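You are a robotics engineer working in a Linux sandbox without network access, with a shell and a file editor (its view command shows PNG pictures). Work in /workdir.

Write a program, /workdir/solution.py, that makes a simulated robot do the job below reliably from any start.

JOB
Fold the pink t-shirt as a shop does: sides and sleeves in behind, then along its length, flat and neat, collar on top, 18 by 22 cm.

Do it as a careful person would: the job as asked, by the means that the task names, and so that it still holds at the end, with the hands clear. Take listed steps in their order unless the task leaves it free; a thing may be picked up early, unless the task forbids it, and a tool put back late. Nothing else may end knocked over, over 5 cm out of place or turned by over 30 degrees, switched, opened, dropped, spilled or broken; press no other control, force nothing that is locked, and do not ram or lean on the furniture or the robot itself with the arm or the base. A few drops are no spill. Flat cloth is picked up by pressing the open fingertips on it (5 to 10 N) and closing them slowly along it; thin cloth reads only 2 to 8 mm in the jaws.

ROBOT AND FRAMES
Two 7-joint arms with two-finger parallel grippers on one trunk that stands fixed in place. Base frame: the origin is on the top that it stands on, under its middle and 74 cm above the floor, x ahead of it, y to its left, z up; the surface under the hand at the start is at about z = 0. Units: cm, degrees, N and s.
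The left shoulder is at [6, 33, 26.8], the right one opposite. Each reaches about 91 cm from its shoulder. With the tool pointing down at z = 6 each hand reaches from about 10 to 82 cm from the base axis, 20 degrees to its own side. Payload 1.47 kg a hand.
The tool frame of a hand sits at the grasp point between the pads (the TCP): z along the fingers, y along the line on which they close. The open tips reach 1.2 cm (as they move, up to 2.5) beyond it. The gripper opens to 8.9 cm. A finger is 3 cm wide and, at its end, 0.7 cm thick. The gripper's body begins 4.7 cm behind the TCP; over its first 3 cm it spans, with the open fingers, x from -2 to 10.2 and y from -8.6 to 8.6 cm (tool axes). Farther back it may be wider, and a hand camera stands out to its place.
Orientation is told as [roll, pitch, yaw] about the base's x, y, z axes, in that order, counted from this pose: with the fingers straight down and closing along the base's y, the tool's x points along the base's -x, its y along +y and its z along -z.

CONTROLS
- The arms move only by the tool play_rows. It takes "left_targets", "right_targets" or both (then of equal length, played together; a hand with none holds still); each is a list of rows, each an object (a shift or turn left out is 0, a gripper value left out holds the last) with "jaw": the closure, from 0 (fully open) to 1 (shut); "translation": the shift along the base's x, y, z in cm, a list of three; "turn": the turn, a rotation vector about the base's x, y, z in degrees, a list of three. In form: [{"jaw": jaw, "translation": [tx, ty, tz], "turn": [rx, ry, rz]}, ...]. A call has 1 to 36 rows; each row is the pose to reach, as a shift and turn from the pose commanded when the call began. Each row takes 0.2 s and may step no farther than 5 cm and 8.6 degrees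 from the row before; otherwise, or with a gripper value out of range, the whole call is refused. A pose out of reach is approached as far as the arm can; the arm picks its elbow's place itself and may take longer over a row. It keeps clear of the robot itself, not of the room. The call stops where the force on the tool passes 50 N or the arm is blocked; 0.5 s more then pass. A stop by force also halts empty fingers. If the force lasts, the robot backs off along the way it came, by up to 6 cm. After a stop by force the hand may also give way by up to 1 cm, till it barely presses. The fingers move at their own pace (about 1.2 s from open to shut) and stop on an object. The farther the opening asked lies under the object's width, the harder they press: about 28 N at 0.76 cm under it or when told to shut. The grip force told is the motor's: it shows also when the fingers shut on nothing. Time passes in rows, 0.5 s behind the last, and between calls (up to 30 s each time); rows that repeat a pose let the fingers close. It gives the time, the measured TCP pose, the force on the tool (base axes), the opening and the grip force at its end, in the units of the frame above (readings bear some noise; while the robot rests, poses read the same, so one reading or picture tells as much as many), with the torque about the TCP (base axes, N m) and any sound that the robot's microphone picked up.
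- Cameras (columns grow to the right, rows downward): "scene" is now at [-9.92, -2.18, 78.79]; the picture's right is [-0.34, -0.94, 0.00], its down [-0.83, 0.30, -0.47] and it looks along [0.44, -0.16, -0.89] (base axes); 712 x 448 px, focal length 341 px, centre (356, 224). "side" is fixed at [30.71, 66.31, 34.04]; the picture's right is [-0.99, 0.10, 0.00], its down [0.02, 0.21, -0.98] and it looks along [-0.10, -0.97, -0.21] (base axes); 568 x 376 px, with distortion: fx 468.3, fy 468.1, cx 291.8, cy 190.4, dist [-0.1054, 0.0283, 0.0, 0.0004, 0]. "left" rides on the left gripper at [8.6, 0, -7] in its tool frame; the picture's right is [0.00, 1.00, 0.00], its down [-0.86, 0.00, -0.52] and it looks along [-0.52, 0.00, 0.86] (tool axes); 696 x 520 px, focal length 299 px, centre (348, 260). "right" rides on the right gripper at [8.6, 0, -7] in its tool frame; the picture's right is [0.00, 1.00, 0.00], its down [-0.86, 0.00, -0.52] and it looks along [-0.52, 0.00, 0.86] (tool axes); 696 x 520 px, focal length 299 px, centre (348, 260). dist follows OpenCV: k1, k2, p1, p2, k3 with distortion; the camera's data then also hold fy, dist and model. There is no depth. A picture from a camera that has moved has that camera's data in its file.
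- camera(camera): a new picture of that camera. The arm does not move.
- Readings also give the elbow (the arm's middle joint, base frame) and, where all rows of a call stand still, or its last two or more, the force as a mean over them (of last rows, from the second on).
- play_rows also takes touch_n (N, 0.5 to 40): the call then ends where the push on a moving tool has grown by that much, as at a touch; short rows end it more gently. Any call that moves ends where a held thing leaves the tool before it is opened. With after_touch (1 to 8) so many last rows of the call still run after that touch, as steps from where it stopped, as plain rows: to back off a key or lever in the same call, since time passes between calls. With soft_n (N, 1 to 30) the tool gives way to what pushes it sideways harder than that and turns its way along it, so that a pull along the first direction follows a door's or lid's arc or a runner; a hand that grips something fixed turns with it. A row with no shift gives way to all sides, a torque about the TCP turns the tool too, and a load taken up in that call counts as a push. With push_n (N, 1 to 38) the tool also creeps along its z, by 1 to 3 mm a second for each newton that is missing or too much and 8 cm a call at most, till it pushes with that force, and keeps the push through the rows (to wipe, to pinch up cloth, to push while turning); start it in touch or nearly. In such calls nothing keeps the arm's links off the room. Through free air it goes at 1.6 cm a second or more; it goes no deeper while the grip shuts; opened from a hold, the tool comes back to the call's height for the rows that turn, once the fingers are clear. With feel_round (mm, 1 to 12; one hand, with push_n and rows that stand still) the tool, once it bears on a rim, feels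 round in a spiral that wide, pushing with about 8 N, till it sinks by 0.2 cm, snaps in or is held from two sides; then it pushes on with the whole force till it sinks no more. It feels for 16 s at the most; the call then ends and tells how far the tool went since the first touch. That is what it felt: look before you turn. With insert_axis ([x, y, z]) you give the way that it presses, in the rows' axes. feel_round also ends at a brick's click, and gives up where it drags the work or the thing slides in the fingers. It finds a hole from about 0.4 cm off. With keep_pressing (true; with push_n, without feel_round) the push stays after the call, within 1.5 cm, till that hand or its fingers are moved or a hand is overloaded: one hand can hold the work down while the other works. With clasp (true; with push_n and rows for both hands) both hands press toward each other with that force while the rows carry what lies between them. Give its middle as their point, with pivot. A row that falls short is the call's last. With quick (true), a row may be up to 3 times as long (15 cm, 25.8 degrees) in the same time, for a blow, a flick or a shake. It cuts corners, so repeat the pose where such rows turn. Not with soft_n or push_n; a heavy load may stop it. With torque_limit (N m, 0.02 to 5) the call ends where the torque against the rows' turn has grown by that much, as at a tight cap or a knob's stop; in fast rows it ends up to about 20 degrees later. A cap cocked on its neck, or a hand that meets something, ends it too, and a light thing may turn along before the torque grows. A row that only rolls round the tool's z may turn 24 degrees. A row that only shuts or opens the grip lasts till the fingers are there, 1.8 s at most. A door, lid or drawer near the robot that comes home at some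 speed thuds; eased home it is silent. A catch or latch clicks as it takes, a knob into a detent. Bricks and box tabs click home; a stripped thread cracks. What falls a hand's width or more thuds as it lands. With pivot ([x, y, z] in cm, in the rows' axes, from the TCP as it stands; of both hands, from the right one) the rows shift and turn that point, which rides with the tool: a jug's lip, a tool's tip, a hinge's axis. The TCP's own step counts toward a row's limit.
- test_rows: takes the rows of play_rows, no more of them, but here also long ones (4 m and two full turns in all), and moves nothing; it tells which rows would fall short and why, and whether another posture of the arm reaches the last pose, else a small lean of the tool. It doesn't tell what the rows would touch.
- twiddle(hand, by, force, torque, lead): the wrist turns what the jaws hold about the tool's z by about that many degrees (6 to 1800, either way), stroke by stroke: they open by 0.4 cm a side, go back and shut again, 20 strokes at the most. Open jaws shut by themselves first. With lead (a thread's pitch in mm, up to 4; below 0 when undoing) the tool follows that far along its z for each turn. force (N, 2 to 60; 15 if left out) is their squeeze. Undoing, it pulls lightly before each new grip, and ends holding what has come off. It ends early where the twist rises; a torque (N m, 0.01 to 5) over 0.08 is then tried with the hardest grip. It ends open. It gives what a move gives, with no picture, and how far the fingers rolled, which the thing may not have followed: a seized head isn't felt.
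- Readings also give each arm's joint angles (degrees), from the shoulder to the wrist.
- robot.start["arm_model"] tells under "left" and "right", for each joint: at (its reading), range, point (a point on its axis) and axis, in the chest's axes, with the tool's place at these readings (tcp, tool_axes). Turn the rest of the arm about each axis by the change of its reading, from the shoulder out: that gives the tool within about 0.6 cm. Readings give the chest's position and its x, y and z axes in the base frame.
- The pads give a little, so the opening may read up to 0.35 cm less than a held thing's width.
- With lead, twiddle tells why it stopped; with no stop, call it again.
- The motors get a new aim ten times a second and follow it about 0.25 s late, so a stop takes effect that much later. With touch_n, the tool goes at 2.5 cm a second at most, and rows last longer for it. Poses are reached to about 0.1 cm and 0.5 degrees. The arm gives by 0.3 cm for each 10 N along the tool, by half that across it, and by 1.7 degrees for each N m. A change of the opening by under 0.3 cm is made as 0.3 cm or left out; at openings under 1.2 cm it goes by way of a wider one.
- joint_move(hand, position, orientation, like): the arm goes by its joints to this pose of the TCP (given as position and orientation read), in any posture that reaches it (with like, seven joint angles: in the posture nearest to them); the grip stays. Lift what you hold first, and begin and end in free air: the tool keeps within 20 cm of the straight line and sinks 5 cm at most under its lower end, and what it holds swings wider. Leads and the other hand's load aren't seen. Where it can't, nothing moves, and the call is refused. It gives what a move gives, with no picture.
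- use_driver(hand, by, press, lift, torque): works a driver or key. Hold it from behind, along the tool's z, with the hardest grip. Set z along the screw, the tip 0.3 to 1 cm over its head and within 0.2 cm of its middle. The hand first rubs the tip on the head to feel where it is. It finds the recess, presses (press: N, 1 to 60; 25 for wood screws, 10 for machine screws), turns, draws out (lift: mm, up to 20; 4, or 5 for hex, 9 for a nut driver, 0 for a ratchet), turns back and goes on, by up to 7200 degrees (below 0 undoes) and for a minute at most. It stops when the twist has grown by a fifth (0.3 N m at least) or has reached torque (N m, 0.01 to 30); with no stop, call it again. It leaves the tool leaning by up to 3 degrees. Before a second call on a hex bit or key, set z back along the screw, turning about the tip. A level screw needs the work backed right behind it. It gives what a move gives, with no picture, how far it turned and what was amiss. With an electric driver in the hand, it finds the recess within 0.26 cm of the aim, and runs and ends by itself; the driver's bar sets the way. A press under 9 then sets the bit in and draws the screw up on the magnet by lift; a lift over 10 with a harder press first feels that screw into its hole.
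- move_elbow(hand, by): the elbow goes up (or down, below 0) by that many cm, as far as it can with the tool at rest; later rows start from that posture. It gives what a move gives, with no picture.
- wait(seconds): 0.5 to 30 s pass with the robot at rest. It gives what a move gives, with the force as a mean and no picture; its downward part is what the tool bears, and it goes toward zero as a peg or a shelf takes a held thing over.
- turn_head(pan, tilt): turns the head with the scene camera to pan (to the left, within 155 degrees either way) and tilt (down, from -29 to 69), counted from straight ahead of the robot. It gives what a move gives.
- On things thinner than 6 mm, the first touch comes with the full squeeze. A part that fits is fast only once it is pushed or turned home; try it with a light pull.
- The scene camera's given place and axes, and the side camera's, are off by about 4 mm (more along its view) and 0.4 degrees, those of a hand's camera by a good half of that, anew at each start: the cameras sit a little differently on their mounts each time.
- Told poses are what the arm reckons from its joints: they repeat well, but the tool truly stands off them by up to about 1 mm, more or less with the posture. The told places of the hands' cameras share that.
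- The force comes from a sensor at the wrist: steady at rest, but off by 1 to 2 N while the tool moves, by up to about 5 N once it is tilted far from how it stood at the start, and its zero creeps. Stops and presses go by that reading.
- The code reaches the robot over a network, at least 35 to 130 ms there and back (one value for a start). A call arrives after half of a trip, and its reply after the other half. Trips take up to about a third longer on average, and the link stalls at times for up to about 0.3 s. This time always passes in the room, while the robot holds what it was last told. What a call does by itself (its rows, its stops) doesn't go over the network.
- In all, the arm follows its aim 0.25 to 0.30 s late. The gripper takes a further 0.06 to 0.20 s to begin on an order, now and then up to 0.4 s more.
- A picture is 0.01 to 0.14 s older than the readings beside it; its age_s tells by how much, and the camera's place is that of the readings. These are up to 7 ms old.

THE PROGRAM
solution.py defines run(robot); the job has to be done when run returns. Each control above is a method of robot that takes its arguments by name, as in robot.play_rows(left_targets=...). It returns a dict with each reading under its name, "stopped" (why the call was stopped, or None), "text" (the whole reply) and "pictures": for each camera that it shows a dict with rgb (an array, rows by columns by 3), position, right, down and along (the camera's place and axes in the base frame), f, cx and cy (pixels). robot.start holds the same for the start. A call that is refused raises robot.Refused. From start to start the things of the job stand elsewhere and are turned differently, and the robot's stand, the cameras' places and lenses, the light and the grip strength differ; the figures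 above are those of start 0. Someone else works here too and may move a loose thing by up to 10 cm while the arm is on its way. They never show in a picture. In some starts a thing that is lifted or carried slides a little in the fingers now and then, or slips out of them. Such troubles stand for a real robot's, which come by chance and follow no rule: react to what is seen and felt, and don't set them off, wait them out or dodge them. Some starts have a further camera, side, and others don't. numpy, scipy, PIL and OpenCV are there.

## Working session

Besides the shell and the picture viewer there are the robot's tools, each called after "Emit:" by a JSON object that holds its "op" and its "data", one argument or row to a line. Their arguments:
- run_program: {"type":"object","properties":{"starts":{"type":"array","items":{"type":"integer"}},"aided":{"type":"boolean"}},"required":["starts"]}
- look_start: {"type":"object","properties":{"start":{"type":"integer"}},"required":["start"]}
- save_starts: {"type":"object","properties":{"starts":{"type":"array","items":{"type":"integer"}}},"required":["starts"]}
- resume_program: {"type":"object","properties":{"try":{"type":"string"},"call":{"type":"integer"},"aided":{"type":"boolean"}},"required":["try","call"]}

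Start 0 reads:
clock: 0.0
left_position: [43.93, 14.59, 29.47]
left_orientation: [0.0, 0.0, 0.0]
left_ft_force: [0.0, 0.0, 0.0]
left_ft_torque: [0.0, 0.0, 0.0]
left_finger_gap: 8.88
left_grasp_force: 0.0
left_joint angles: [47.6, -11.8, -19.7, 117.8, -4.1, 73.4, -150.6]
left_elbow: [6.49, 35.11, 56.5]
right_position: [38.68, -25.46, 31.93]
right_orientation: [0.0, 0.0, 0.0]
right_ft_force: [0.0, 0.0, 0.0]
right_ft_torque: [0.0, 0.0, 0.0]
right_finger_gap: 8.88
right_grasp_force: 0.1
right_joint angles: [63.0, -37.4, -36.4, 127.4, -21.2, 84.5, -145.3]
right_elbow: [2.21, -47.3, 52.71]
chest position: [-0.0, 0.0, 26.8]
chest axes: [[1.0, 0.0, 0.0], [0.0, 1.0, 0.0], [0.0, 0.0, 1.0]]
head pan, tilt: [-19.8, 62.3]
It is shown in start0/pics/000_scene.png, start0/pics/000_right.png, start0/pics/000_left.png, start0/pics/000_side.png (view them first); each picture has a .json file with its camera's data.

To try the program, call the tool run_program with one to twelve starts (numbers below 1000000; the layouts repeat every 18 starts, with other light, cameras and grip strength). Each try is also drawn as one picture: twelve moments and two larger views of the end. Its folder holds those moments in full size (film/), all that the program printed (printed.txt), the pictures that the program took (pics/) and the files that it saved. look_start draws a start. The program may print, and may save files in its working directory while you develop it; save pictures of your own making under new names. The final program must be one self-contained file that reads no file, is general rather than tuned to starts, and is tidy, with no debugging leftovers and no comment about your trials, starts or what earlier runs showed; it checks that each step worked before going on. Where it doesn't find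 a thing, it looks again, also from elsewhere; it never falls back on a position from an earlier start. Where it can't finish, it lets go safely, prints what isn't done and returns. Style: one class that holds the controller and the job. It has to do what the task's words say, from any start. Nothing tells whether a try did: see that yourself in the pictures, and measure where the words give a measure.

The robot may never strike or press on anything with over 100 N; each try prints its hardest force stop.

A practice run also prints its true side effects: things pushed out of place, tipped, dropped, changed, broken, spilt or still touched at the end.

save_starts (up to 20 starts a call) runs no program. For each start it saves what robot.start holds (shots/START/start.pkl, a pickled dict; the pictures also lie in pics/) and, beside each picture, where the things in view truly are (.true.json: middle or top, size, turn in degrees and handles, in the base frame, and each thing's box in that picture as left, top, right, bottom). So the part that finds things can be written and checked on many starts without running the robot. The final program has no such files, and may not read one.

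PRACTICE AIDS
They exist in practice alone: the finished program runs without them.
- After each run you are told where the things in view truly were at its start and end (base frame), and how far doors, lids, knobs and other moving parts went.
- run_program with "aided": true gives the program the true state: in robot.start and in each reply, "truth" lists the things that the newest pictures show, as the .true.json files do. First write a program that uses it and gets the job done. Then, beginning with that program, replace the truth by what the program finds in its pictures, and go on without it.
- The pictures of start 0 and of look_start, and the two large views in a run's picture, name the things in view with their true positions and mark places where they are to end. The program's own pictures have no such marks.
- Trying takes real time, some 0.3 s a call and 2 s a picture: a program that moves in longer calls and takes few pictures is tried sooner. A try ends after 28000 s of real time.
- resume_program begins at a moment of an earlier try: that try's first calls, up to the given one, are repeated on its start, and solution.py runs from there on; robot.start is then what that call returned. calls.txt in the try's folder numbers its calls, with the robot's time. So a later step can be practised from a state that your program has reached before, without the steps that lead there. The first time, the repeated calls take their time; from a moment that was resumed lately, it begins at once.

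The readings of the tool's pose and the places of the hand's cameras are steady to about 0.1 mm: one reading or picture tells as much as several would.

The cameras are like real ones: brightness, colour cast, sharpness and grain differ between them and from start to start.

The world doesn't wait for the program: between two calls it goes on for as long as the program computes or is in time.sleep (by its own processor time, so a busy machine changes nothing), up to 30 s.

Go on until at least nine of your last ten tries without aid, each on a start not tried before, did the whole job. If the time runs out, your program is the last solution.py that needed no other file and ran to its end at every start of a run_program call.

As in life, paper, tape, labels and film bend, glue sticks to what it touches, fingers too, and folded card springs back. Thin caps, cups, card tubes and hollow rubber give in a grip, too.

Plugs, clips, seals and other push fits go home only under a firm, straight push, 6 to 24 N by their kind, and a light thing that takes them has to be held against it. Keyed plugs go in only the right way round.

```bash
cd /workdir; ls -laR . | head -60; cat start0/pics/*.json; nproc; free -g; python3 -V; pip list 2>/dev/null
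```

```text
.:
total 16
drwxr-xr-x  4 agent agent 4096 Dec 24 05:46 .
drwxr-xr-x 22 root  root  4096 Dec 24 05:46 ..
drwxr-xr-x  2 agent agent 4096 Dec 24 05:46 pics
drwxr-xr-x  3 agent agent 4096 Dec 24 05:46 start0

./pics:
total 8
drwxr-xr-x 2 agent agent 4096 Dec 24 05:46 .
drwxr-xr-x 4 agent agent 4096 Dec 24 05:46 ..

./start0:
total 12
drwxr-xr-x 3 agent agent 4096 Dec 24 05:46 .
drwxr-xr-x 4 agent agent 4096 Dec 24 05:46 ..
drwxr-xr-x 2 agent agent 4096 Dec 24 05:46 pics

./start0/pics:
total 1424
drwxr-xr-x 2 agent agent   4096 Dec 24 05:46 .
drwxr-xr-x 3 agent agent   4096 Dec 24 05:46 ..
-rw-r--r-- 1 agent agent    191 Jan  1  1970 000_left.json
-rw-r--r-- 1 agent agent 417755 Jan  1  1970 000_left.png
-rw-r--r-- 1 agent agent    193 Jan  1  1970 000_right.json
-rw-r--r-- 1 agent agent 393589 Jan  1  1970 000_right.png
-rw-r--r-- 1 agent agent    194 Jan  1  1970 000_scene.json
-rw-r--r-- 1 agent agent 349725 Jan  1  1970 000_scene.png
-rw-r--r-- 1 agent agent    268 Jan  1  1970 000_side.json
-rw-r--r-- 1 agent agent 262778 Jan  1  1970 000_side.png
{"position": [35.4, 14.52, 36.57], "right": [0.0002, 1.0, 0.0008], "down": [0.8562, -0.0006, 0.5167], "along": [0.5167, 0.0005, -0.8562], "f": 298.8, "cx": 348.0, "cy": 260.0, "age_s": 0.029}{"position": [30.27, -25.61, 39.04], "right": [0.0001, 1.0, 0.0011], "down": [0.8555, -0.0007, 0.5179], "along": [0.5179, 0.0009, -0.8555], "f": 298.8, "cx": 348.0, "cy": 260.0, "age_s": 0.032}{"position": [-9.92, -2.18, 78.79], "right": [-0.338, -0.9412, 0.0], "down": [-0.833, 0.2991, -0.4655], "along": [0.4381, -0.1573, -0.8851], "f": 340.8, "cx": 356.0, "cy": 224.0, "age_s": 0.031}{"position": [30.71, 66.31, 34.04], "right": [-0.9945, 0.1044, 0.0], "down": [0.0216, 0.2061, -0.9783], "along": [-0.1021, -0.9729, -0.2072], "f":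 468.3, "cx": 291.8, "cy": 190.4, "fy": 468.1, "dist": [-0.1054, 0.0283, 0.0, 0.0004, 0], "model": "radial", "age_s": 0.1}2
               total        used        free      shared  buff/cache   available
Mem:               3           0           3           0           0           3
Swap:              0           0           0
Python 3.13.15
```

View /workdir/start0/pics/000_scene.png

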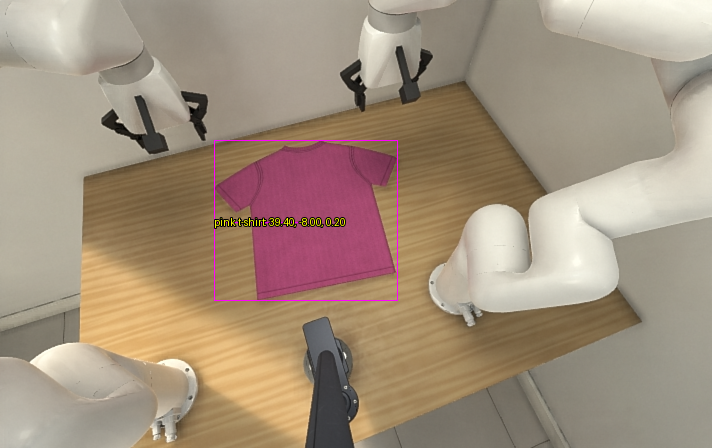

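View /workdir/start0/pics/000_right.png

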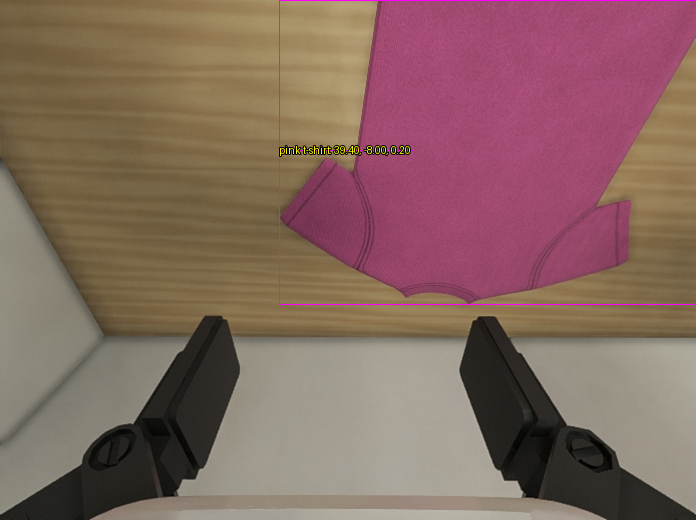

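View /workdir/start0/pics/000_left.png

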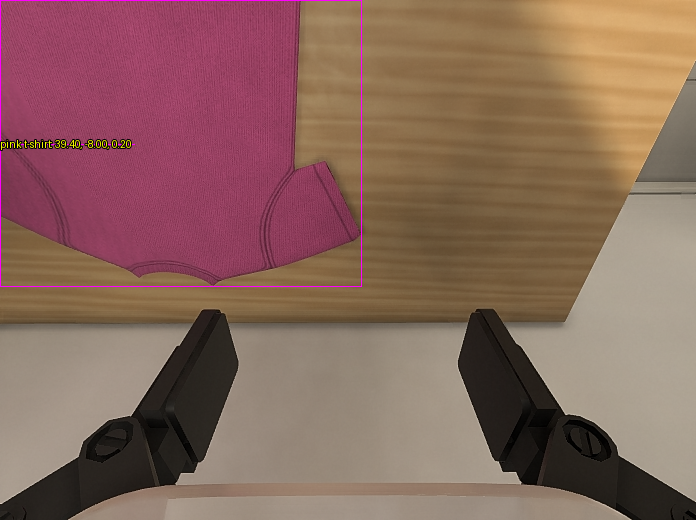

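View /workdir/start0/pics/000_side.png

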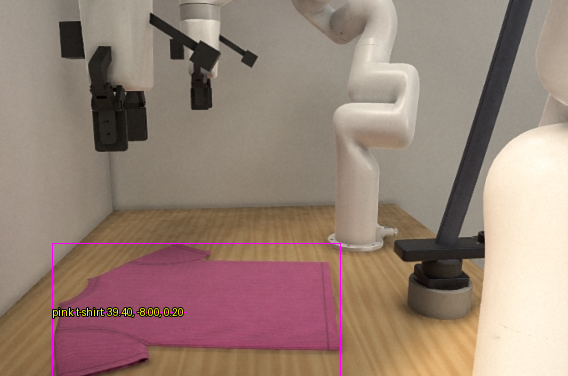

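Emit:
{"op": "save_starts", "data": {
  "starts": [0,1,2,3,4,5,6,7,8,9,10,11,12,13,14,15,16,17]
}}

```text
shots/0: start.pkl, pics/000_scene.true.json, pics/000_right.true.json, pics/000_left.true.json, pics/000_side.true.json
shots/1: start.pkl, pics/000_scene.true.json, pics/000_right.true.json, pics/000_left.true.json, pics/000_side.true.json
shots/2: start.pkl, pics/000_scene.true.json, pics/000_right.true.json, pics/000_left.true.json, pics/000_side.true.json
shots/3: start.pkl, pics/000_scene.true.json, pics/000_right.true.json, pics/000_left.true.json, pics/000_side.true.json
shots/4: start.pkl, pics/000_scene.true.json, pics/000_right.true.json, pics/000_left.true.json, pics/000_side.true.json
shots/5: start.pkl, pics/000_scene.true.json, pics/000_right.true.json, pics/000_left.true.json, pics/000_side.true.json
shots/6: start.pkl, pics/000_scene.true.json, pics/000_right.true.json, pics/000_left.true.json, pics/000_side.true.json
shots/7: start.pkl, pics/000_scene.true.json, pics/000_right.true.json, pics/000_left.true.json, pics/000_side.true.json
shots/8: start.pkl, pics/000_scene.true.json, pics/000_right.true.json, pics/000_left.true.json, pics/000_side.true.json
shots/9: start.pkl, pics/000_scene.true.json, pics/000_right.true.json, pics/000_left.true.json, pics/000_side.true.json
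shots/10: start.pkl, pics/000_scene.true.json, pics/000_right.true.json, pics/000_left.true.json, pics/000_side.true.json
shots/11: start.pkl, pics/000_scene.true.json, pics/000_right.true.json, pics/000_left.true.json, pics/000_side.true.json
shots/12: start.pkl, pics/000_scene.true.json, pics/000_right.true.json, pics/000_left.true.json, pics/000_side.true.json
shots/13: start.pkl, pics/000_scene.true.json, pics/000_right.true.json, pics/000_left.true.json, pics/000_side.true.json
shots/14: start.pkl, pics/000_scene.true.json, pics/000_right.true.json, pics/000_left.true.json, pics/000_side.true.json
shots/15: start.pkl, pics/000_scene.true.json, pics/000_right.true.json, pics/000_left.true.json, pics/000_side.true.json
shots/16: start.pkl, pics/000_scene.true.json, pics/000_right.true.json, pics/000_left.true.json, pics/000_side.true.json
shots/17: start.pkl, pics/000_scene.true.json, pics/000_right.true.json, pics/000_left.true.json, pics/000_side.true.json
```

```bash
cd /workdir; ls shots/0 shots/0/pics; for i in $(seq 0 17); do cat shots/$i/pics/000_scene.true.json; echo; done; python3 -c "
import pickle
d=pickle.load(open('shots/0/start.pkl','rb'))
for k,v in d.items():
    if k!='pictures': print(k,':',v)
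for k,v in d['pictures'].items(): print(k,{a:(b if a!='rgb' else b.shape) for a,b in v.items()})
"
python3 -c "
import pickle,numpy as np,cv2
ims=[]
for i in range(18):
    d=pickle.load(open(f'/workdir/shots/{i}/start.pkl','rb'))
    p=d['pictures']['scene']; im=p['rgb'][:,:,::-1].copy()
    print(i,im.shape,list(d['pictures']),p['position'],p['f'],d.get('left_position'),d.get('right_position'),d.get('head pan, tilt'))
    cv2.putText(im,str(i),(10,30),0,1,(0,0,255),2)
    ims.append(cv2.resize(im,(600,378)))
cv2.imwrite('/workdir/m0.png',np.vstack([np.hstack(ims[i*3:i*3+3]) for i in range(3)]))
cv2.imwrite('/workdir/m1.png',np.vstack([np.hstack(ims[9+i*3:9+i*3+3]) for i in range(3)]))
"
```

```text
shots/0:
pics
start.pkl

shots/0/pics:
000_left.json
000_left.png
000_left.true.json
000_right.json
000_right.png
000_right.true.json
000_scene.json
000_scene.png
000_scene.true.json
000_side.json
000_side.png
000_side.true.json
{"time_s": 0.0, "things": [{"name": "pink t-shirt", "centre": [39.4, -8.0, 0.2], "corners": [[18.7, 11.6, 0.2], [14.2, -21.4, 0.2], [47.4, -34.5, 0.3], [54.2, 15.5, 0.3]], "top_z": 0.8, "own_corners": [[14.2, -21.4, 0.2], [18.7, 11.6, 0.2], [54.2, 15.5, 0.3], [47.4, -34.5, 0.3]], "lies_open": 1.0, "neck": [59.5, -10.7, 0.2], "box": [214, 140, 397, 300]}]}
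{"time_s": 0.0, "things": [{"name": "pink t-shirt", "centre": [47.9, -2.0, 0.2], "corners": [[26.0, 16.2, 0.2], [23.6, -17.0, 0.2], [57.6, -28.0, 0.3], [61.2, 22.3, 0.3]], "top_z": 0.8, "own_corners": [[23.6, -17.0, 0.2], [26.0, 16.2, 0.2], [61.2, 22.3, 0.3], [57.6, -28.0, 0.3]], "lies_open": 1.0, "neck": [68.1, -3.5, 0.2], "box": [296, 150, 467, 290]}]}
{"time_s": 0.0, "things": [{"name": "pink t-shirt", "centre": [33.1, -1.6, 0.2], "corners": [[36.4, 25.9, 0.3], [6.0, 7.2, 0.2], [16.1, -24.5, 0.2], [51.7, -22.2, 0.3]], "top_z": 0.8, "own_corners": [[16.1, -24.5, 0.2], [6.0, 7.2, 0.2], [36.4, 25.9, 0.3], [51.7, -22.2, 0.3]], "lies_open": 1.0, "neck": [52.4, 4.6, 0.2], "box": [225, 132, 446, 319]}]}
{"time_s": 0.0, "things": [{"name": "pink t-shirt", "centre": [30.7, 7.2, 0.2], "corners": [[30.5, 34.9, 0.3], [2.7, 12.6, 0.2], [16.6, -17.6, 0.2], [51.6, -11.0, 0.2]], "top_z": 0.8, "own_corners": [[16.6, -17.6, 0.2], [2.7, 12.6, 0.2], [30.5, 34.9, 0.3], [51.6, -11.0, 0.2]], "lies_open": 1.0, "neck": [49.1, 15.6, 0.2], "box": [294, 132, 484, 293]}]}
{"time_s": 0.0, "things": [{"name": "pink t-shirt", "centre": [40.7, -6.0, 0.2], "corners": [[21.1, 14.7, 0.2], [14.8, -17.9, 0.2], [47.2, -33.0, 0.3], [56.8, 16.6, 0.3]], "top_z": 0.8, "own_corners": [[14.8, -17.9, 0.2], [21.1, 14.7, 0.2], [56.8, 16.6, 0.3], [47.2, -33.0, 0.3]], "lies_open": 1.0, "neck": [60.6, -9.9, 0.2], "box": [302, 151, 468, 294]}]}
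{"time_s": 0.0, "things": [{"name": "pink t-shirt", "centre": [47.1, -1.7, 0.2], "corners": [[29.6, 20.9, 0.2], [20.2, -11.1, 0.2], [50.9, -29.1, 0.3], [65.3, 19.3, 0.3]], "top_z": 0.8, "own_corners": [[20.2, -11.1, 0.2], [29.6, 20.9, 0.2], [65.3, 19.3, 0.3], [50.9, -29.1, 0.3]], "lies_open": 1.0, "neck": [66.5, -7.4, 0.2], "box": [254, 159, 390, 266]}]}
{"time_s": 0.0, "things": [{"name": "pink t-shirt", "centre": [48.2, 0.9, 0.2], "corners": [[56.1, 27.5, 0.3], [23.0, 14.2, 0.2], [27.6, -18.8, 0.2], [63.0, -22.5, 0.3]], "top_z": 0.8, "own_corners": [[27.6, -18.8, 0.2], [23.0, 14.2, 0.2], [56.1, 27.5, 0.3], [63.0, -22.5, 0.3]], "lies_open": 1.0, "neck": [68.3, 3.7, 0.2], "box": [229, 150, 388, 280]}]}
{"time_s": 0.0, "things": [{"name": "pink t-shirt", "centre": [43.1, 2.9, 0.2], "corners": [[47.9, 30.1, 0.3], [16.5, 13.2, 0.2], [24.8, -19.0, 0.2], [60.5, -18.7, 0.3]], "top_z": 0.8, "own_corners": [[24.8, -19.0, 0.2], [16.5, 13.2, 0.2], [47.9, 30.1, 0.3], [60.5, -18.7, 0.3]], "lies_open": 1.0, "neck": [62.7, 7.9, 0.2], "box": [316, 153, 464, 270]}]}
{"time_s": 0.0, "things": [{"name": "pink t-shirt", "centre": [46.9, -15.5, 0.2], "corners": [[30.8, 8.0, 0.2], [19.4, -23.3, 0.2], [49.0, -43.1, 0.4], [66.3, 4.3, 0.3]], "top_z": 1.2, "own_corners": [[19.4, -23.3, 0.2], [30.8, 8.0, 0.2], [66.3, 4.3, 0.3], [49.0, -43.1, 0.4]], "lies_open": 1.0, "neck": [65.9, -22.4, 0.2], "box": [241, 109, 413, 242]}]}
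{"time_s": 0.0, "things": [{"name": "pink t-shirt", "centre": [44.4, -1.5, 0.2], "corners": [[50.1, 25.7, 0.3], [18.1, 9.7, 0.2], [25.5, -22.8, 0.2], [61.1, -23.6, 0.3]], "top_z": 0.9, "own_corners": [[25.5, -22.8, 0.2], [18.1, 9.7, 0.2], [50.1, 25.7, 0.3], [61.1, -23.6, 0.3]], "lies_open": 1.0, "neck": [64.2, 3.0, 0.2], "box": [292, 160, 443, 285]}]}
{"time_s": 0.0, "things": [{"name": "pink t-shirt", "centre": [42.1, 2.0, 0.2], "corners": [[53.3, 27.4, 0.3], [18.8, 18.4, 0.2], [19.2, -14.9, 0.2], [53.8, -23.0, 0.2]], "top_z": 0.8, "own_corners": [[19.2, -14.9, 0.2], [18.8, 18.4, 0.2], [53.3, 27.4, 0.3], [53.8, -23.0, 0.2]], "lies_open": 1.0, "neck": [62.4, 2.3, 0.2], "box": [233, 150, 402, 294]}]}
{"time_s": 0.0, "things": [{"name": "pink t-shirt", "centre": [37.1, -1.7, 0.2], "corners": [[44.4, 25.1, 0.3], [11.6, 11.0, 0.2], [16.9, -21.9, 0.2], [52.5, -24.7, 0.3]], "top_z": 0.8, "own_corners": [[16.9, -21.9, 0.2], [11.6, 11.0, 0.2], [44.4, 25.1, 0.3], [52.5, -24.7, 0.3]], "lies_open": 1.0, "neck": [57.1, 1.6, 0.2], "box": [238, 143, 426, 303]}]}
{"time_s": 0.0, "things": [{"name": "pink t-shirt", "centre": [40.2, 2.2, 0.2], "corners": [[20.7, 23.0, 0.2], [14.3, -9.7, 0.2], [46.6, -24.8, 0.3], [56.4, 24.7, 0.3]], "top_z": 0.8, "own_corners": [[14.3, -9.7, 0.2], [20.7, 23.0, 0.2], [56.4, 24.7, 0.3], [46.6, -24.8, 0.3]], "lies_open": 1.0, "neck": [60.1, -1.8, 0.2], "box": [285, 168, 430, 290]}]}
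{"time_s": 0.0, "things": [{"name": "pink t-shirt", "centre": [30.8, -6.7, 0.2], "corners": [[9.4, 12.1, 0.2], [6.2, -21.0, 0.2], [39.8, -32.9, 0.3], [44.7, 17.4, 0.3]], "top_z": 0.8, "own_corners": [[6.2, -21.0, 0.2], [9.4, 12.1, 0.2], [44.7, 17.4, 0.3], [39.8, -32.9, 0.3]], "lies_open": 1.0, "neck": [51.0, -8.6, 0.2], "box": [278, 142, 482, 317]}]}
{"time_s": 0.0, "things": [{"name": "pink t-shirt", "centre": [48.2, 1.8, 0.2], "corners": [[58.6, 27.5, 0.3], [24.4, 17.4, 0.2], [25.8, -15.8, 0.2], [60.7, -22.8, 0.2]], "top_z": 1.0, "own_corners": [[25.8, -15.8, 0.2], [24.4, 17.4, 0.2], [58.6, 27.5, 0.3], [60.7, -22.8, 0.2]], "lies_open": 1.0, "neck": [68.5, 2.7, 0.2], "box": [254, 160, 390, 274]}]}
{"time_s": 0.0, "things": [{"name": "pink t-shirt", "centre": [44.6, -7.1, 0.2], "corners": [[47.4, 20.5, 0.3], [17.3, 1.2, 0.2], [28.0, -30.3, 0.2], [63.5, -27.3, 0.3]], "top_z": 0.8, "own_corners": [[28.0, -30.3, 0.2], [17.3, 1.2, 0.2], [47.4, 20.5, 0.3], [63.5, -27.3, 0.3]], "lies_open": 1.0, "neck": [63.8, -0.6, 0.2], "box": [277, 167, 431, 288]}]}
{"time_s": 0.0, "things": [{"name": "pink t-shirt", "centre": [39.2, -3.8, 0.2], "corners": [[47.4, 22.7, 0.3], [14.1, 9.8, 0.2], [18.3, -23.2, 0.2], [53.8, -27.4, 0.3]], "top_z": 0.8, "own_corners": [[18.3, -23.2, 0.2], [14.1, 9.8, 0.2], [47.4, 22.7, 0.3], [53.8, -27.4, 0.3]], "lies_open": 1.0, "neck": [59.3, -1.3, 0.2], "box": [284, 150, 459, 298]}]}
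{"time_s": 0.0, "things": [{"name": "pink t-shirt", "centre": [47.9, -4.6, 0.2], "corners": [[27.4, 15.2, 0.2], [22.6, -17.7, 0.2], [55.6, -31.2, 0.3], [62.9, 18.7, 0.3]], "top_z": 0.8, "own_corners": [[22.6, -17.7, 0.2], [27.4, 15.2, 0.2], [62.9, 18.7, 0.3], [55.6, -31.2, 0.3]], "lies_open": 1.0, "neck": [68.0, -7.5, 0.2], "box": [277, 160, 428, 278]}]}
stopped : None
text : clock: 0.0
left_position: [43.93, 14.59, 29.47]
left_orientation: [0.0, 0.0, 0.0]
left_ft_force: [0.0, 0.0, 0.0]
left_ft_torque: [0.0, 0.0, 0.0]
left_finger_gap: 8.88
left_grasp_force: 0.0
left_joint angles: [47.6, -11.8, -19.7, 117.8, -4.1, 73.4, -150.6]
left_elbow: [6.49, 35.11, 56.5]
right_position: [38.68, -25.46, 31.93]
right_orientation: [0.0, 0.0, 0.0]
right_ft_force: [0.0, 0.0, 0.0]
right_ft_torque: [0.0, 0.0, 0.0]
right_finger_gap: 8.88
right_grasp_force: 0.1
right_joint angles: [63.0, -37.4, -36.4, 127.4, -21.2, 84.5, -145.3]
right_elbow: [2.21, -47.3, 52.71]
chest position: [-0.0, 0.0, 26.8]
chest axes: [[1.0, 0.0, 0.0], [0.0, 1.0, 0.0], [0.0, 0.0, 1.0]]
head pan, tilt: [-19.8, 62.3]
clock : 0.0
left_position : [43.93, 14.59, 29.47]
left_orientation : [0.0, 0.0, 0.0]
left_ft_force : [0.0, 0.0, 0.0]
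left_ft_torque : [0.0, 0.0, 0.0]
left_finger_gap : 8.88
left_grasp_force : 0.0
left_joint angles : [47.6, -11.8, -19.7, 117.8, -4.1, 73.4, -150.6]
left_elbow : [6.49, 35.11, 56.5]
right_position : [38.68, -25.46, 31.93]
right_orientation : [0.0, 0.0, 0.0]
right_ft_force : [0.0, 0.0, 0.0]
right_ft_torque : [0.0, 0.0, 0.0]
right_finger_gap : 8.88
right_grasp_force : 0.1
right_joint angles : [63.0, -37.4, -36.4, 127.4, -21.2, 84.5, -145.3]
right_elbow : [2.21, -47.3, 52.71]
chest position : [-0.0, 0.0, 26.8]
chest axes : [[1.0, 0.0, 0.0], [0.0, 1.0, 0.0], [0.0, 0.0, 1.0]]
head pan, tilt : [-19.8, 62.3]
arm_model : {'left': {'at': [47.61, -11.84, -19.74, 117.76, -4.13, 73.45, -150.59], 'range': [[-175.0, 175.0], [-116.0, 118.0], [-175.0, 175.0], [-3.0, 181.0], [-175.0, 175.0], [-95.0, 178.0], [-175.0, 175.0]], 'point': [[6.0, 33.0, 0.0], [6.0, 33.0, 0.0], [1.95, 37.44, 28.68], [6.52, 35.06, 29.69], [37.3, 18.33, 27.35], [37.3, 18.33, 27.35], [43.92, 14.6, 17.65]], 'axis': [[0.0, 0.0, -1.0], [0.7386, 0.6741, 0.0], [0.1383, -0.1516, -0.9787], [0.4723, 0.8787, -0.0693], [-0.8348, 0.4712, 0.2849], [0.4914, 0.8709, -0.0003], [0.0001, 0.0003, 1.0]], 'slides': [False, False, False, False, False, False, False], 'tcp': [43.92, 14.59, 2.67], 'tool_axes': [[-1.0, 0.0004, 0.0001], [0.0004, 1.0, -0.0003], [-0.0001, -0.0003, -1.0]]}, 'right': {'at': [62.96, -37.38, -36.45, 127.4, -21.24, 84.5, -145.33], 'range': [[-175.0, 175.0], [-116.0, 118.0], [-175.0, 175.0], [-3.0, 181.0], [-175.0, 175.0], [-95.0, 178.0], [-175.0, 175.0]], 'point': [[6.0, -33.0, 0.0], [6.0, -33.0, 0.0], [-2.09, -48.84, 23.29], [2.22, -47.27, 25.85], [32.42, -29.8, 29.8], [32.42, -29.8, 29.8], [38.68, -25.47, 20.1]], 'axis': [[0.0, 0.0, 1.0], [-0.8907, 0.4546, 0.0], [-0.276, -0.5407, 0.7947], [-0.5019, 0.7862, 0.3607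], [0.8188, 0.5662, -0.0948], [-0.5688, 0.8225, 0.0], [0.0009, 0.0006, -1.0]], 'slides': [False, False, False, False, False, False, False], 'tcp': [38.69, -25.46, 5.12], 'tool_axes': [[-1.0, 0.0001, -0.0009], [0.0001, 1.0, 0.0006], [0.0009, 0.0006, -1.0]]}}
scene {'position': array([-9.92, -2.18, 78.79]), 'right': array([-0.338 , -0.9412,  0.    ]), 'down': array([-0.833 ,  0.2991, -0.4655]), 'along': array([ 0.4381, -0.1573, -0.8851]), 'f': 340.8, 'cx': 356.0, 'cy': 224.0, 'age_s': 0.031, 'rgb': (448, 712, 3)}
right {'position': array([ 30.27, -25.61,  39.04]), 'right': array([1.0e-04, 1.0e+00, 1.1e-03]), 'down': array([ 8.555e-01, -7.000e-04,  5.179e-01]), 'along': array([ 0.5179,  0.0009, -0.8555]), 'f': 298.8, 'cx': 348.0, 'cy': 260.0, 'age_s': 0.032, 'rgb': (520, 696, 3)}
left {'position': array([35.4 , 14.52, 36.57]), 'right': array([2.e-04, 1.e+00, 8.e-04]), 'down': array([ 8.562e-01, -6.000e-04,  5.167e-01]), 'along': array([ 5.167e-01,  5.000e-04, -8.562e-01]), 'f': 298.8, 'cx': 348.0, 'cy': 260.0, 'age_s': 0.029, 'rgb': (520, 696, 3)}
side {'position': array([30.71, 66.31, 34.04]), 'right': array([-0.9945,  0.1044,  0.    ]), 'down': array([ 0.0216,  0.2061, -0.9783]), 'along': array([-0.1021, -0.9729, -0.2072]), 'f': 468.3, 'cx': 291.8, 'cy': 190.4, 'fy': 468.1, 'dist': array([-0.1054,  0.0283,  0.    ,  0.0004,  0.    ]), 'model': 'radial', 'age_s': 0.1, 'rgb': (376, 568, 3)}
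0 (448, 712, 3) ['scene', 'right', 'left', 'side'] [-9.92 -2.18 78.79] 340.8 [43.93, 14.59, 29.47] [38.68, -25.46, 31.93] [-19.8, 62.3]
1 (448, 712, 3) ['scene', 'right', 'left', 'side'] [-8.96  0.35 79.38] 341.5 [45.35, 9.36, 27.53] [40.11, -28.31, 32.32] [2.8, 57.2]
2 (448, 712, 3) ['scene', 'right', 'left', 'side'] [-9.87 -0.65 78.53] 362.0 [34.56, 18.38, 33.19] [44.6, -12.12, 27.03] [-6.1, 64.6]
3 (448, 712, 3) ['scene', 'right', 'left', 'side'] [-10.5    2.14  78.31] 339.0 [39.31, 36.33, 31.25] [46.24, -2.22, 32.78] [21.3, 66.7]
4 (448, 712, 3) ['scene', 'right', 'left', 'side'] [-9.32  0.1  79.  ] 315.7 [38.22, 8.53, 30.46] [41.11, -21.2, 29.77] [0.8, 60.4]
5 (448, 712, 3) ['scene', 'right', 'left', 'side'] [-9.41 -1.59 79.11] 266.5 [36.07, 15.26, 31.88] [36.0, -15.27, 32.41] [-13.6, 59.5]
6 (448, 712, 3) ['scene', 'right', 'left', 'side'] [-9.35 -1.24 79.09] 293.8 [42.41, 18.6, 27.95] [43.75, -15.08, 27.45] [-10.6, 59.6]
7 (448, 712, 3) ['scene', 'right', 'left', 'side'] [-9.56  1.57 78.95] 280.1 [40.41, 22.57, 31.34] [48.11, -12.62, 27.75] [13.7, 60.8]
8 (448, 712, 3) ['scene', 'right', 'left', 'side'] [-10.08  -2.39  78.72] 335.0 [45.95, 5.56, 25.33] [35.23, -30.0, 32.52] [-22.0, 62.9]
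9 (448, 712, 3) ['scene', 'right', 'left', 'side'] [-9.1   0.41 79.23] 288.1 [44.12, 13.9, 25.12] [43.19, -26.79, 30.43] [3.4, 58.5]
10 (448, 712, 3) ['scene', 'right', 'left', 'side'] [-9.33 -0.95 79.07] 322.9 [43.19, 16.54, 23.78] [35.62, -16.36, 33.62] [-8.1, 59.9]
11 (448, 712, 3) ['scene', 'right', 'left', 'side'] [-9.63 -0.81 78.76] 328.4 [42.41, 18.46, 23.67] [36.95, -13.07, 31.01] [-7.3, 62.6]
12 (448, 712, 3) ['scene', 'right', 'left', 'side'] [-9.15  0.26 78.96] 266.7 [35.64, 16.23, 32.01] [43.8, -15.11, 23.36] [2.1, 59.6]
13 (448, 712, 3) ['scene', 'right', 'left', 'side'] [-9.77 -0.21 78.59] 364.9 [35.36, 16.8, 32.17] [42.24, -18.95, 29.48] [-1.9, 64.1]
14 (448, 712, 3) ['scene', 'right', 'left', 'side'] [-9.12 -0.96 79.27] 269.0 [45.25, 25.49, 25.42] [37.91, -9.89, 31.85] [-8.0, 58.1]
15 (448, 712, 3) ['scene', 'right', 'left', 'side'] [-9.11 -0.81 79.28] 266.6 [38.33, 8.01, 31.98] [43.63, -27.07, 32.86] [-6.7, 58.1]
16 (448, 712, 3) ['scene', 'right', 'left', 'side'] [-9.34  0.13 78.99] 331.2 [46.3, 24.12, 30.17] [35.23, -17.14, 32.78] [1.1, 60.6]
17 (448, 712, 3) ['scene', 'right', 'left', 'side'] [-9.   -0.65 79.37] 299.1 [45.3, 9.41, 25.01] [45.84, -23.54, 29.14] [-5.3, 57.3]
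```

View /workdir/m0.png

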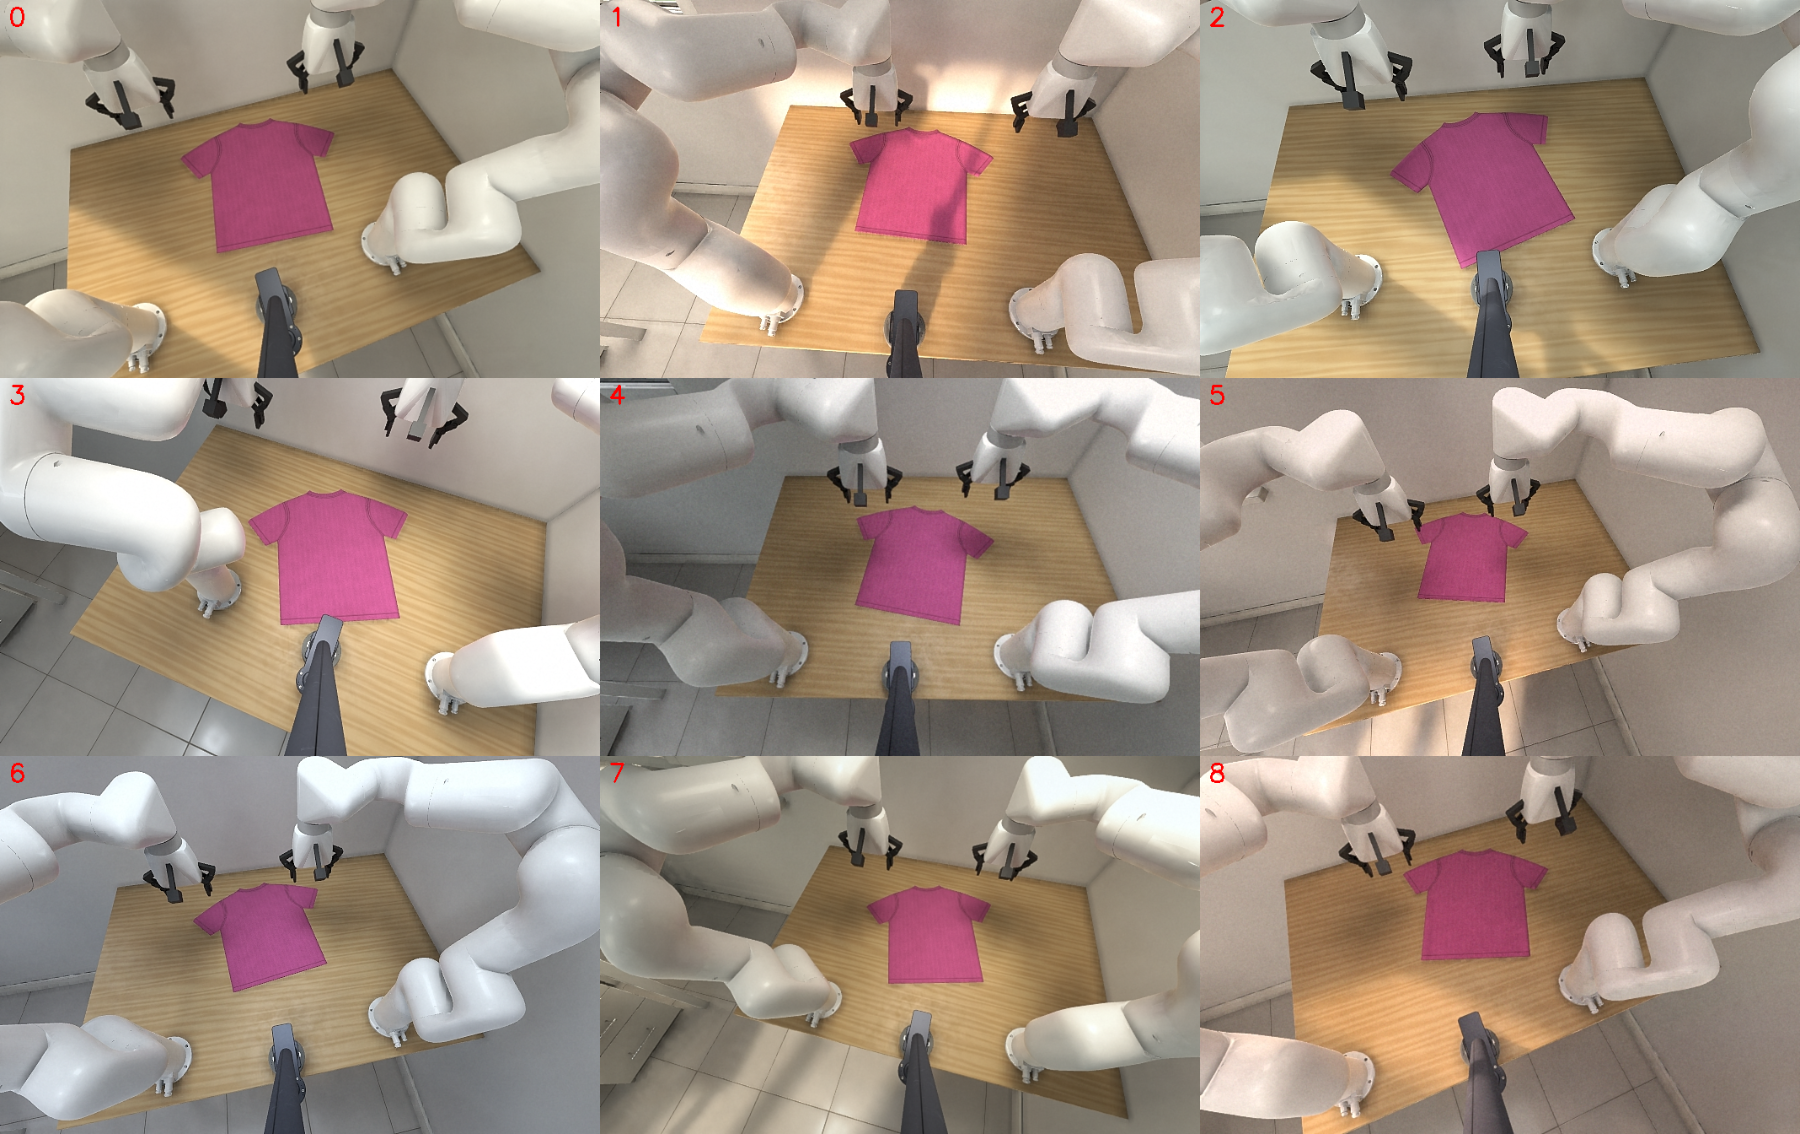

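View /workdir/m1.png

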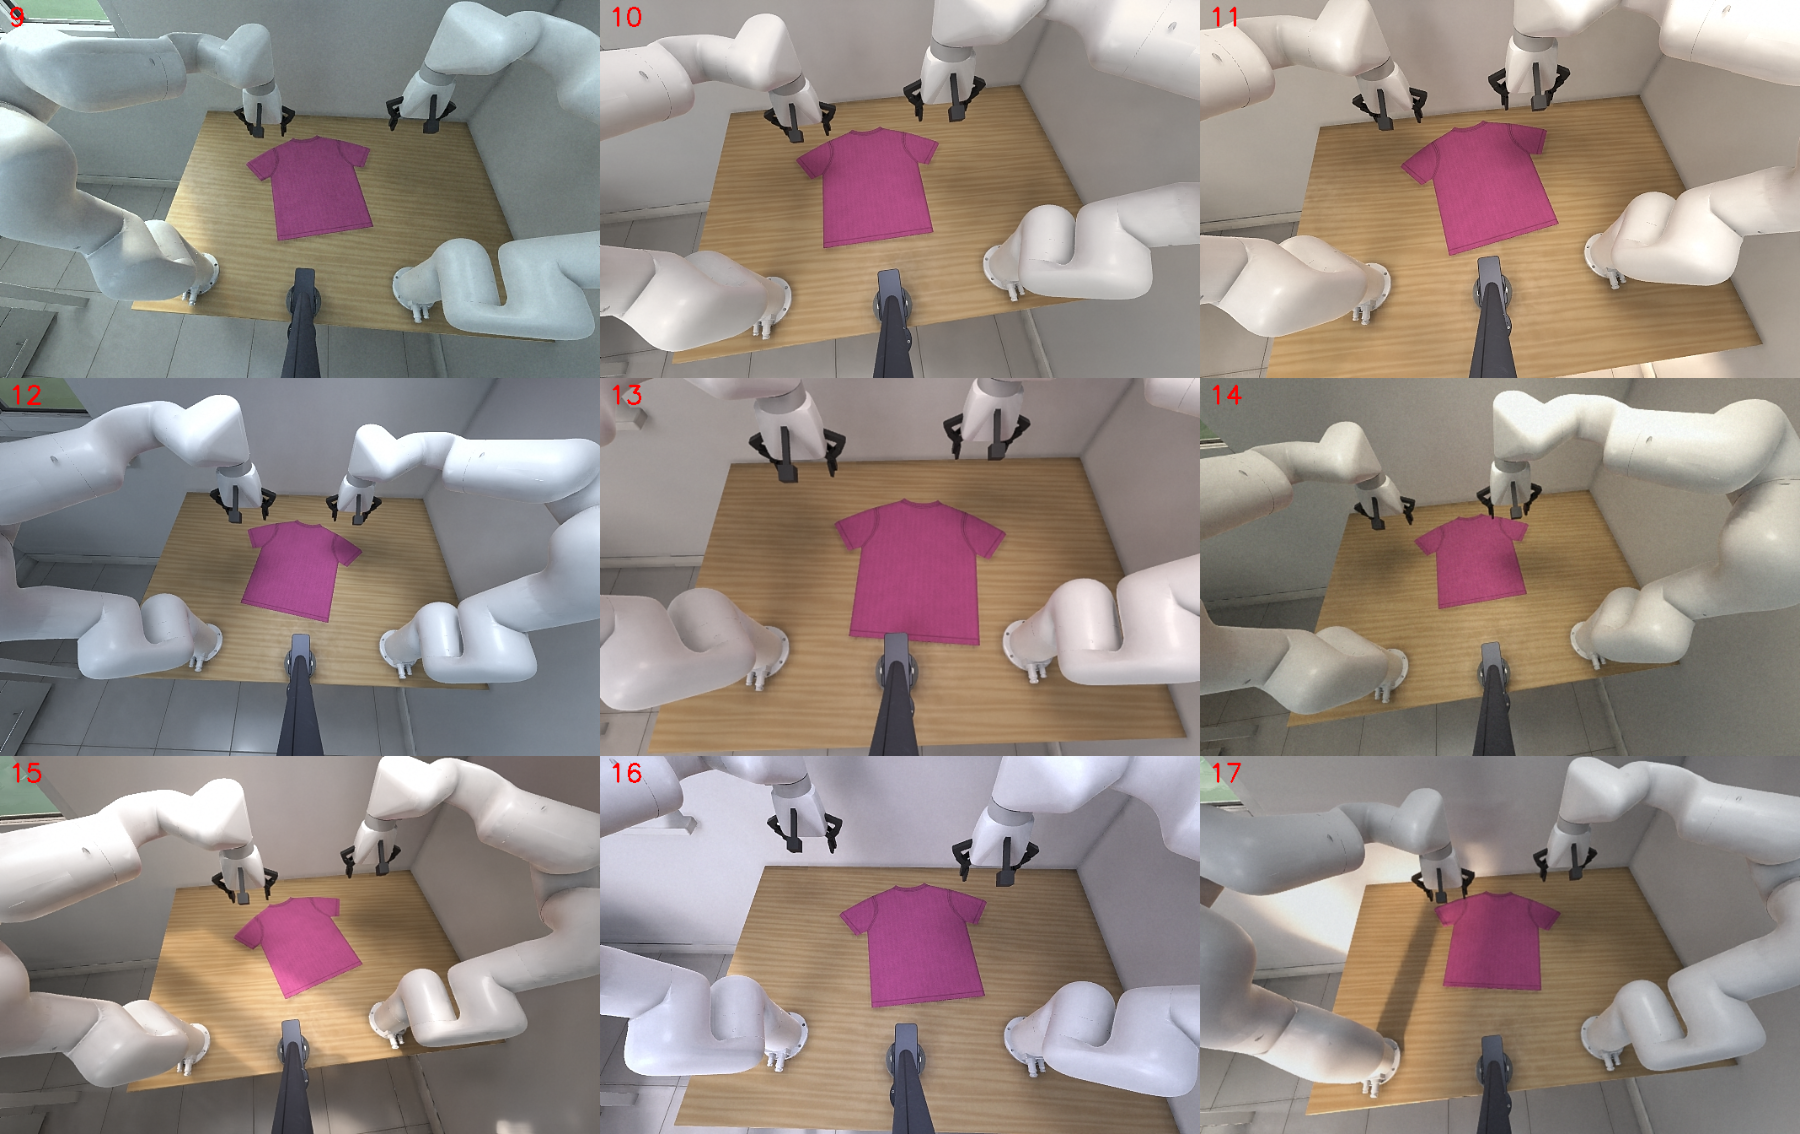

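```bash
cd /workdir; mkdir -p dev; cat > dev/common.py <<'E'
import pickle, json, numpy as np, cv2
def load(i):
    d=pickle.load(open(f'/workdir/shots/{i}/start.pkl','rb'))
    t=json.load(open(f'/workdir/shots/{i}/pics/000_scene.true.json'))['things'][0]
    return d,t
def proj(p,P):
    d=P-np.array(p['position'])
    z=d@np.array(p['along']); x=d@np.array(p['right'])/z; y=d@np.array(p['down'])/z
    if 'dist' in p:
        k1,k2,p1,p2,k3=p['dist']; r2=x*x+y*y; s=1+k1*r2+k2*r2**2+k3*r2**3
        x,y=x*s+2*p1*x*y+p2*(r2+2*x*x), y*s+p1*(r2+2*y*y)+2*p2*x*y
    return p['cx']+p['f']*x, p['cy']+p.get('fy',p['f'])*y, z
def top(p,c,ang,ru=(-28,28),rv=(-30,30),s=14,z=0.3):
    # image: up = +u (collar), left = +v
    u=np.arange(ru[1],ru[0],-1/s); v=np.arange(rv[1],rv[0],-1/s)
    V,U=np.meshgrid(v,u)
    a=np.array([np.cos(ang),np.sin(ang)]); b=np.array([-a[1],a[0]])
    P=np.dstack([c[0]+U*a[0]+V*b[0],c[1]+U*a[1]+V*b[1],np.full_like(U,z)])
    x,y,zz=proj(p,P); x[zz<0]=-1
    return cv2.remap(p['rgb'],x.astype('f4'),y.astype('f4'),cv2.INTER_CUBIC)
def loadpic(path):
    p=json.load(open(path.replace('.png','.json')))
    p['rgb']=cv2.imread(path)[:,:,::-1].copy(); return p
E
cat > dev/a.py <<'E'
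from common import *
d,t=load(0)
oc=np.array(t['own_corners'])[:,:2]; h=(oc[0]+oc[1])/2; n=np.array(t['neck'][:2])
ang=np.arctan2(*(n-h)[::-1]); print(np.linalg.norm(n-h),np.linalg.norm(oc[0]-oc[1]),np.linalg.norm(oc[2]-oc[3]))
ims=[]
for k in ['scene','right','left']:
    im=top(d['pictures'][k],h,ang,(-4,50),(-28,28),s=12)[:,:,::-1].copy()
    for u in range(0,50,5): cv2.line(im,(0,(50-u)*12),(10,(50-u)*12),(255,255,255)); cv2.putText(im,str(u),(12,(50-u)*12+4),0,.4,(255,255,255))
    for v in range(-25,26,5): cv2.line(im,((28-v)*12,0),((28-v)*12,10),(255,255,255)); cv2.putText(im,str(v),((28-v)*12-8,22),0,.4,(255,255,255))
    ims.append(im)
cv2.imwrite('/workdir/m0.png',np.hstack(ims))
ims=[]
for i in range(18):
    d,t=load(i)
    oc=np.array(t['own_corners'])[:,:2]; h=(oc[0]+oc[1])/2; n=np.array(t['neck'][:2])
    ang=np.arctan2(*(n-h)[::-1]); print(i,np.round([np.degrees(ang),np.linalg.norm(n-h),np.linalg.norm(oc[0]-oc[1]),np.linalg.norm(oc[2]-oc[3])],1),h)
    ims.append(top(d['pictures']['right'],h,ang,(32,52),(-15,15),s=10)[:,:,::-1])
cv2.imwrite('/workdir/m1.png',np.vstack([np.hstack(ims[i*6:i*6+6]) for i in range(3)]))
E
cd dev; python3 a.py
```

```text
43.43895141460024 33.30540496676178 50.46028141023393
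0 [-7.7 43.4 33.3 50.5] [16.45 -4.9 ]
1 [-4.1 43.4 33.3 50.4] [24.8 -0.4]
2 [17.8 43.4 33.3 50.5] [11.05 -8.65]
3 [24.6 43.4 33.2 50.5] [ 9.65 -2.5 ]
4 [-11.   43.5  33.2  50.5] [17.95 -1.6 ]
5 [-16.5  43.4  33.4  50.5] [24.9  4.9]
6 [ 7.9 43.4 33.3 50.5] [25.3 -2.3]
7 [14.4 43.4 33.3 50.4] [20.65 -2.9 ]
8 [-19.9  43.4  33.3  50.5] [25.1  -7.65]
9 [12.7 43.5 33.3 50.5] [21.8  -6.55]
10 [ 0.7 43.4 33.3 50.4] [19.    1.75]
11 [ 9.3 43.4 33.3 50.5] [14.25 -5.45]
12 [-11.2  43.4  33.3  50.5] [17.5   6.65]
13 [-5.5 43.4 33.3 50.5] [ 7.8  -4.45]
14 [ 2.5 43.4 33.2 50.3] [25.1  0.8]
15 [18.7 43.5 33.3 50.4] [ 22.65 -14.55]
16 [ 7.1 43.4 33.3 50.5] [16.2 -6.7]
17 [-8.3 43.5 33.2 50.4] [25.   -1.25]
```

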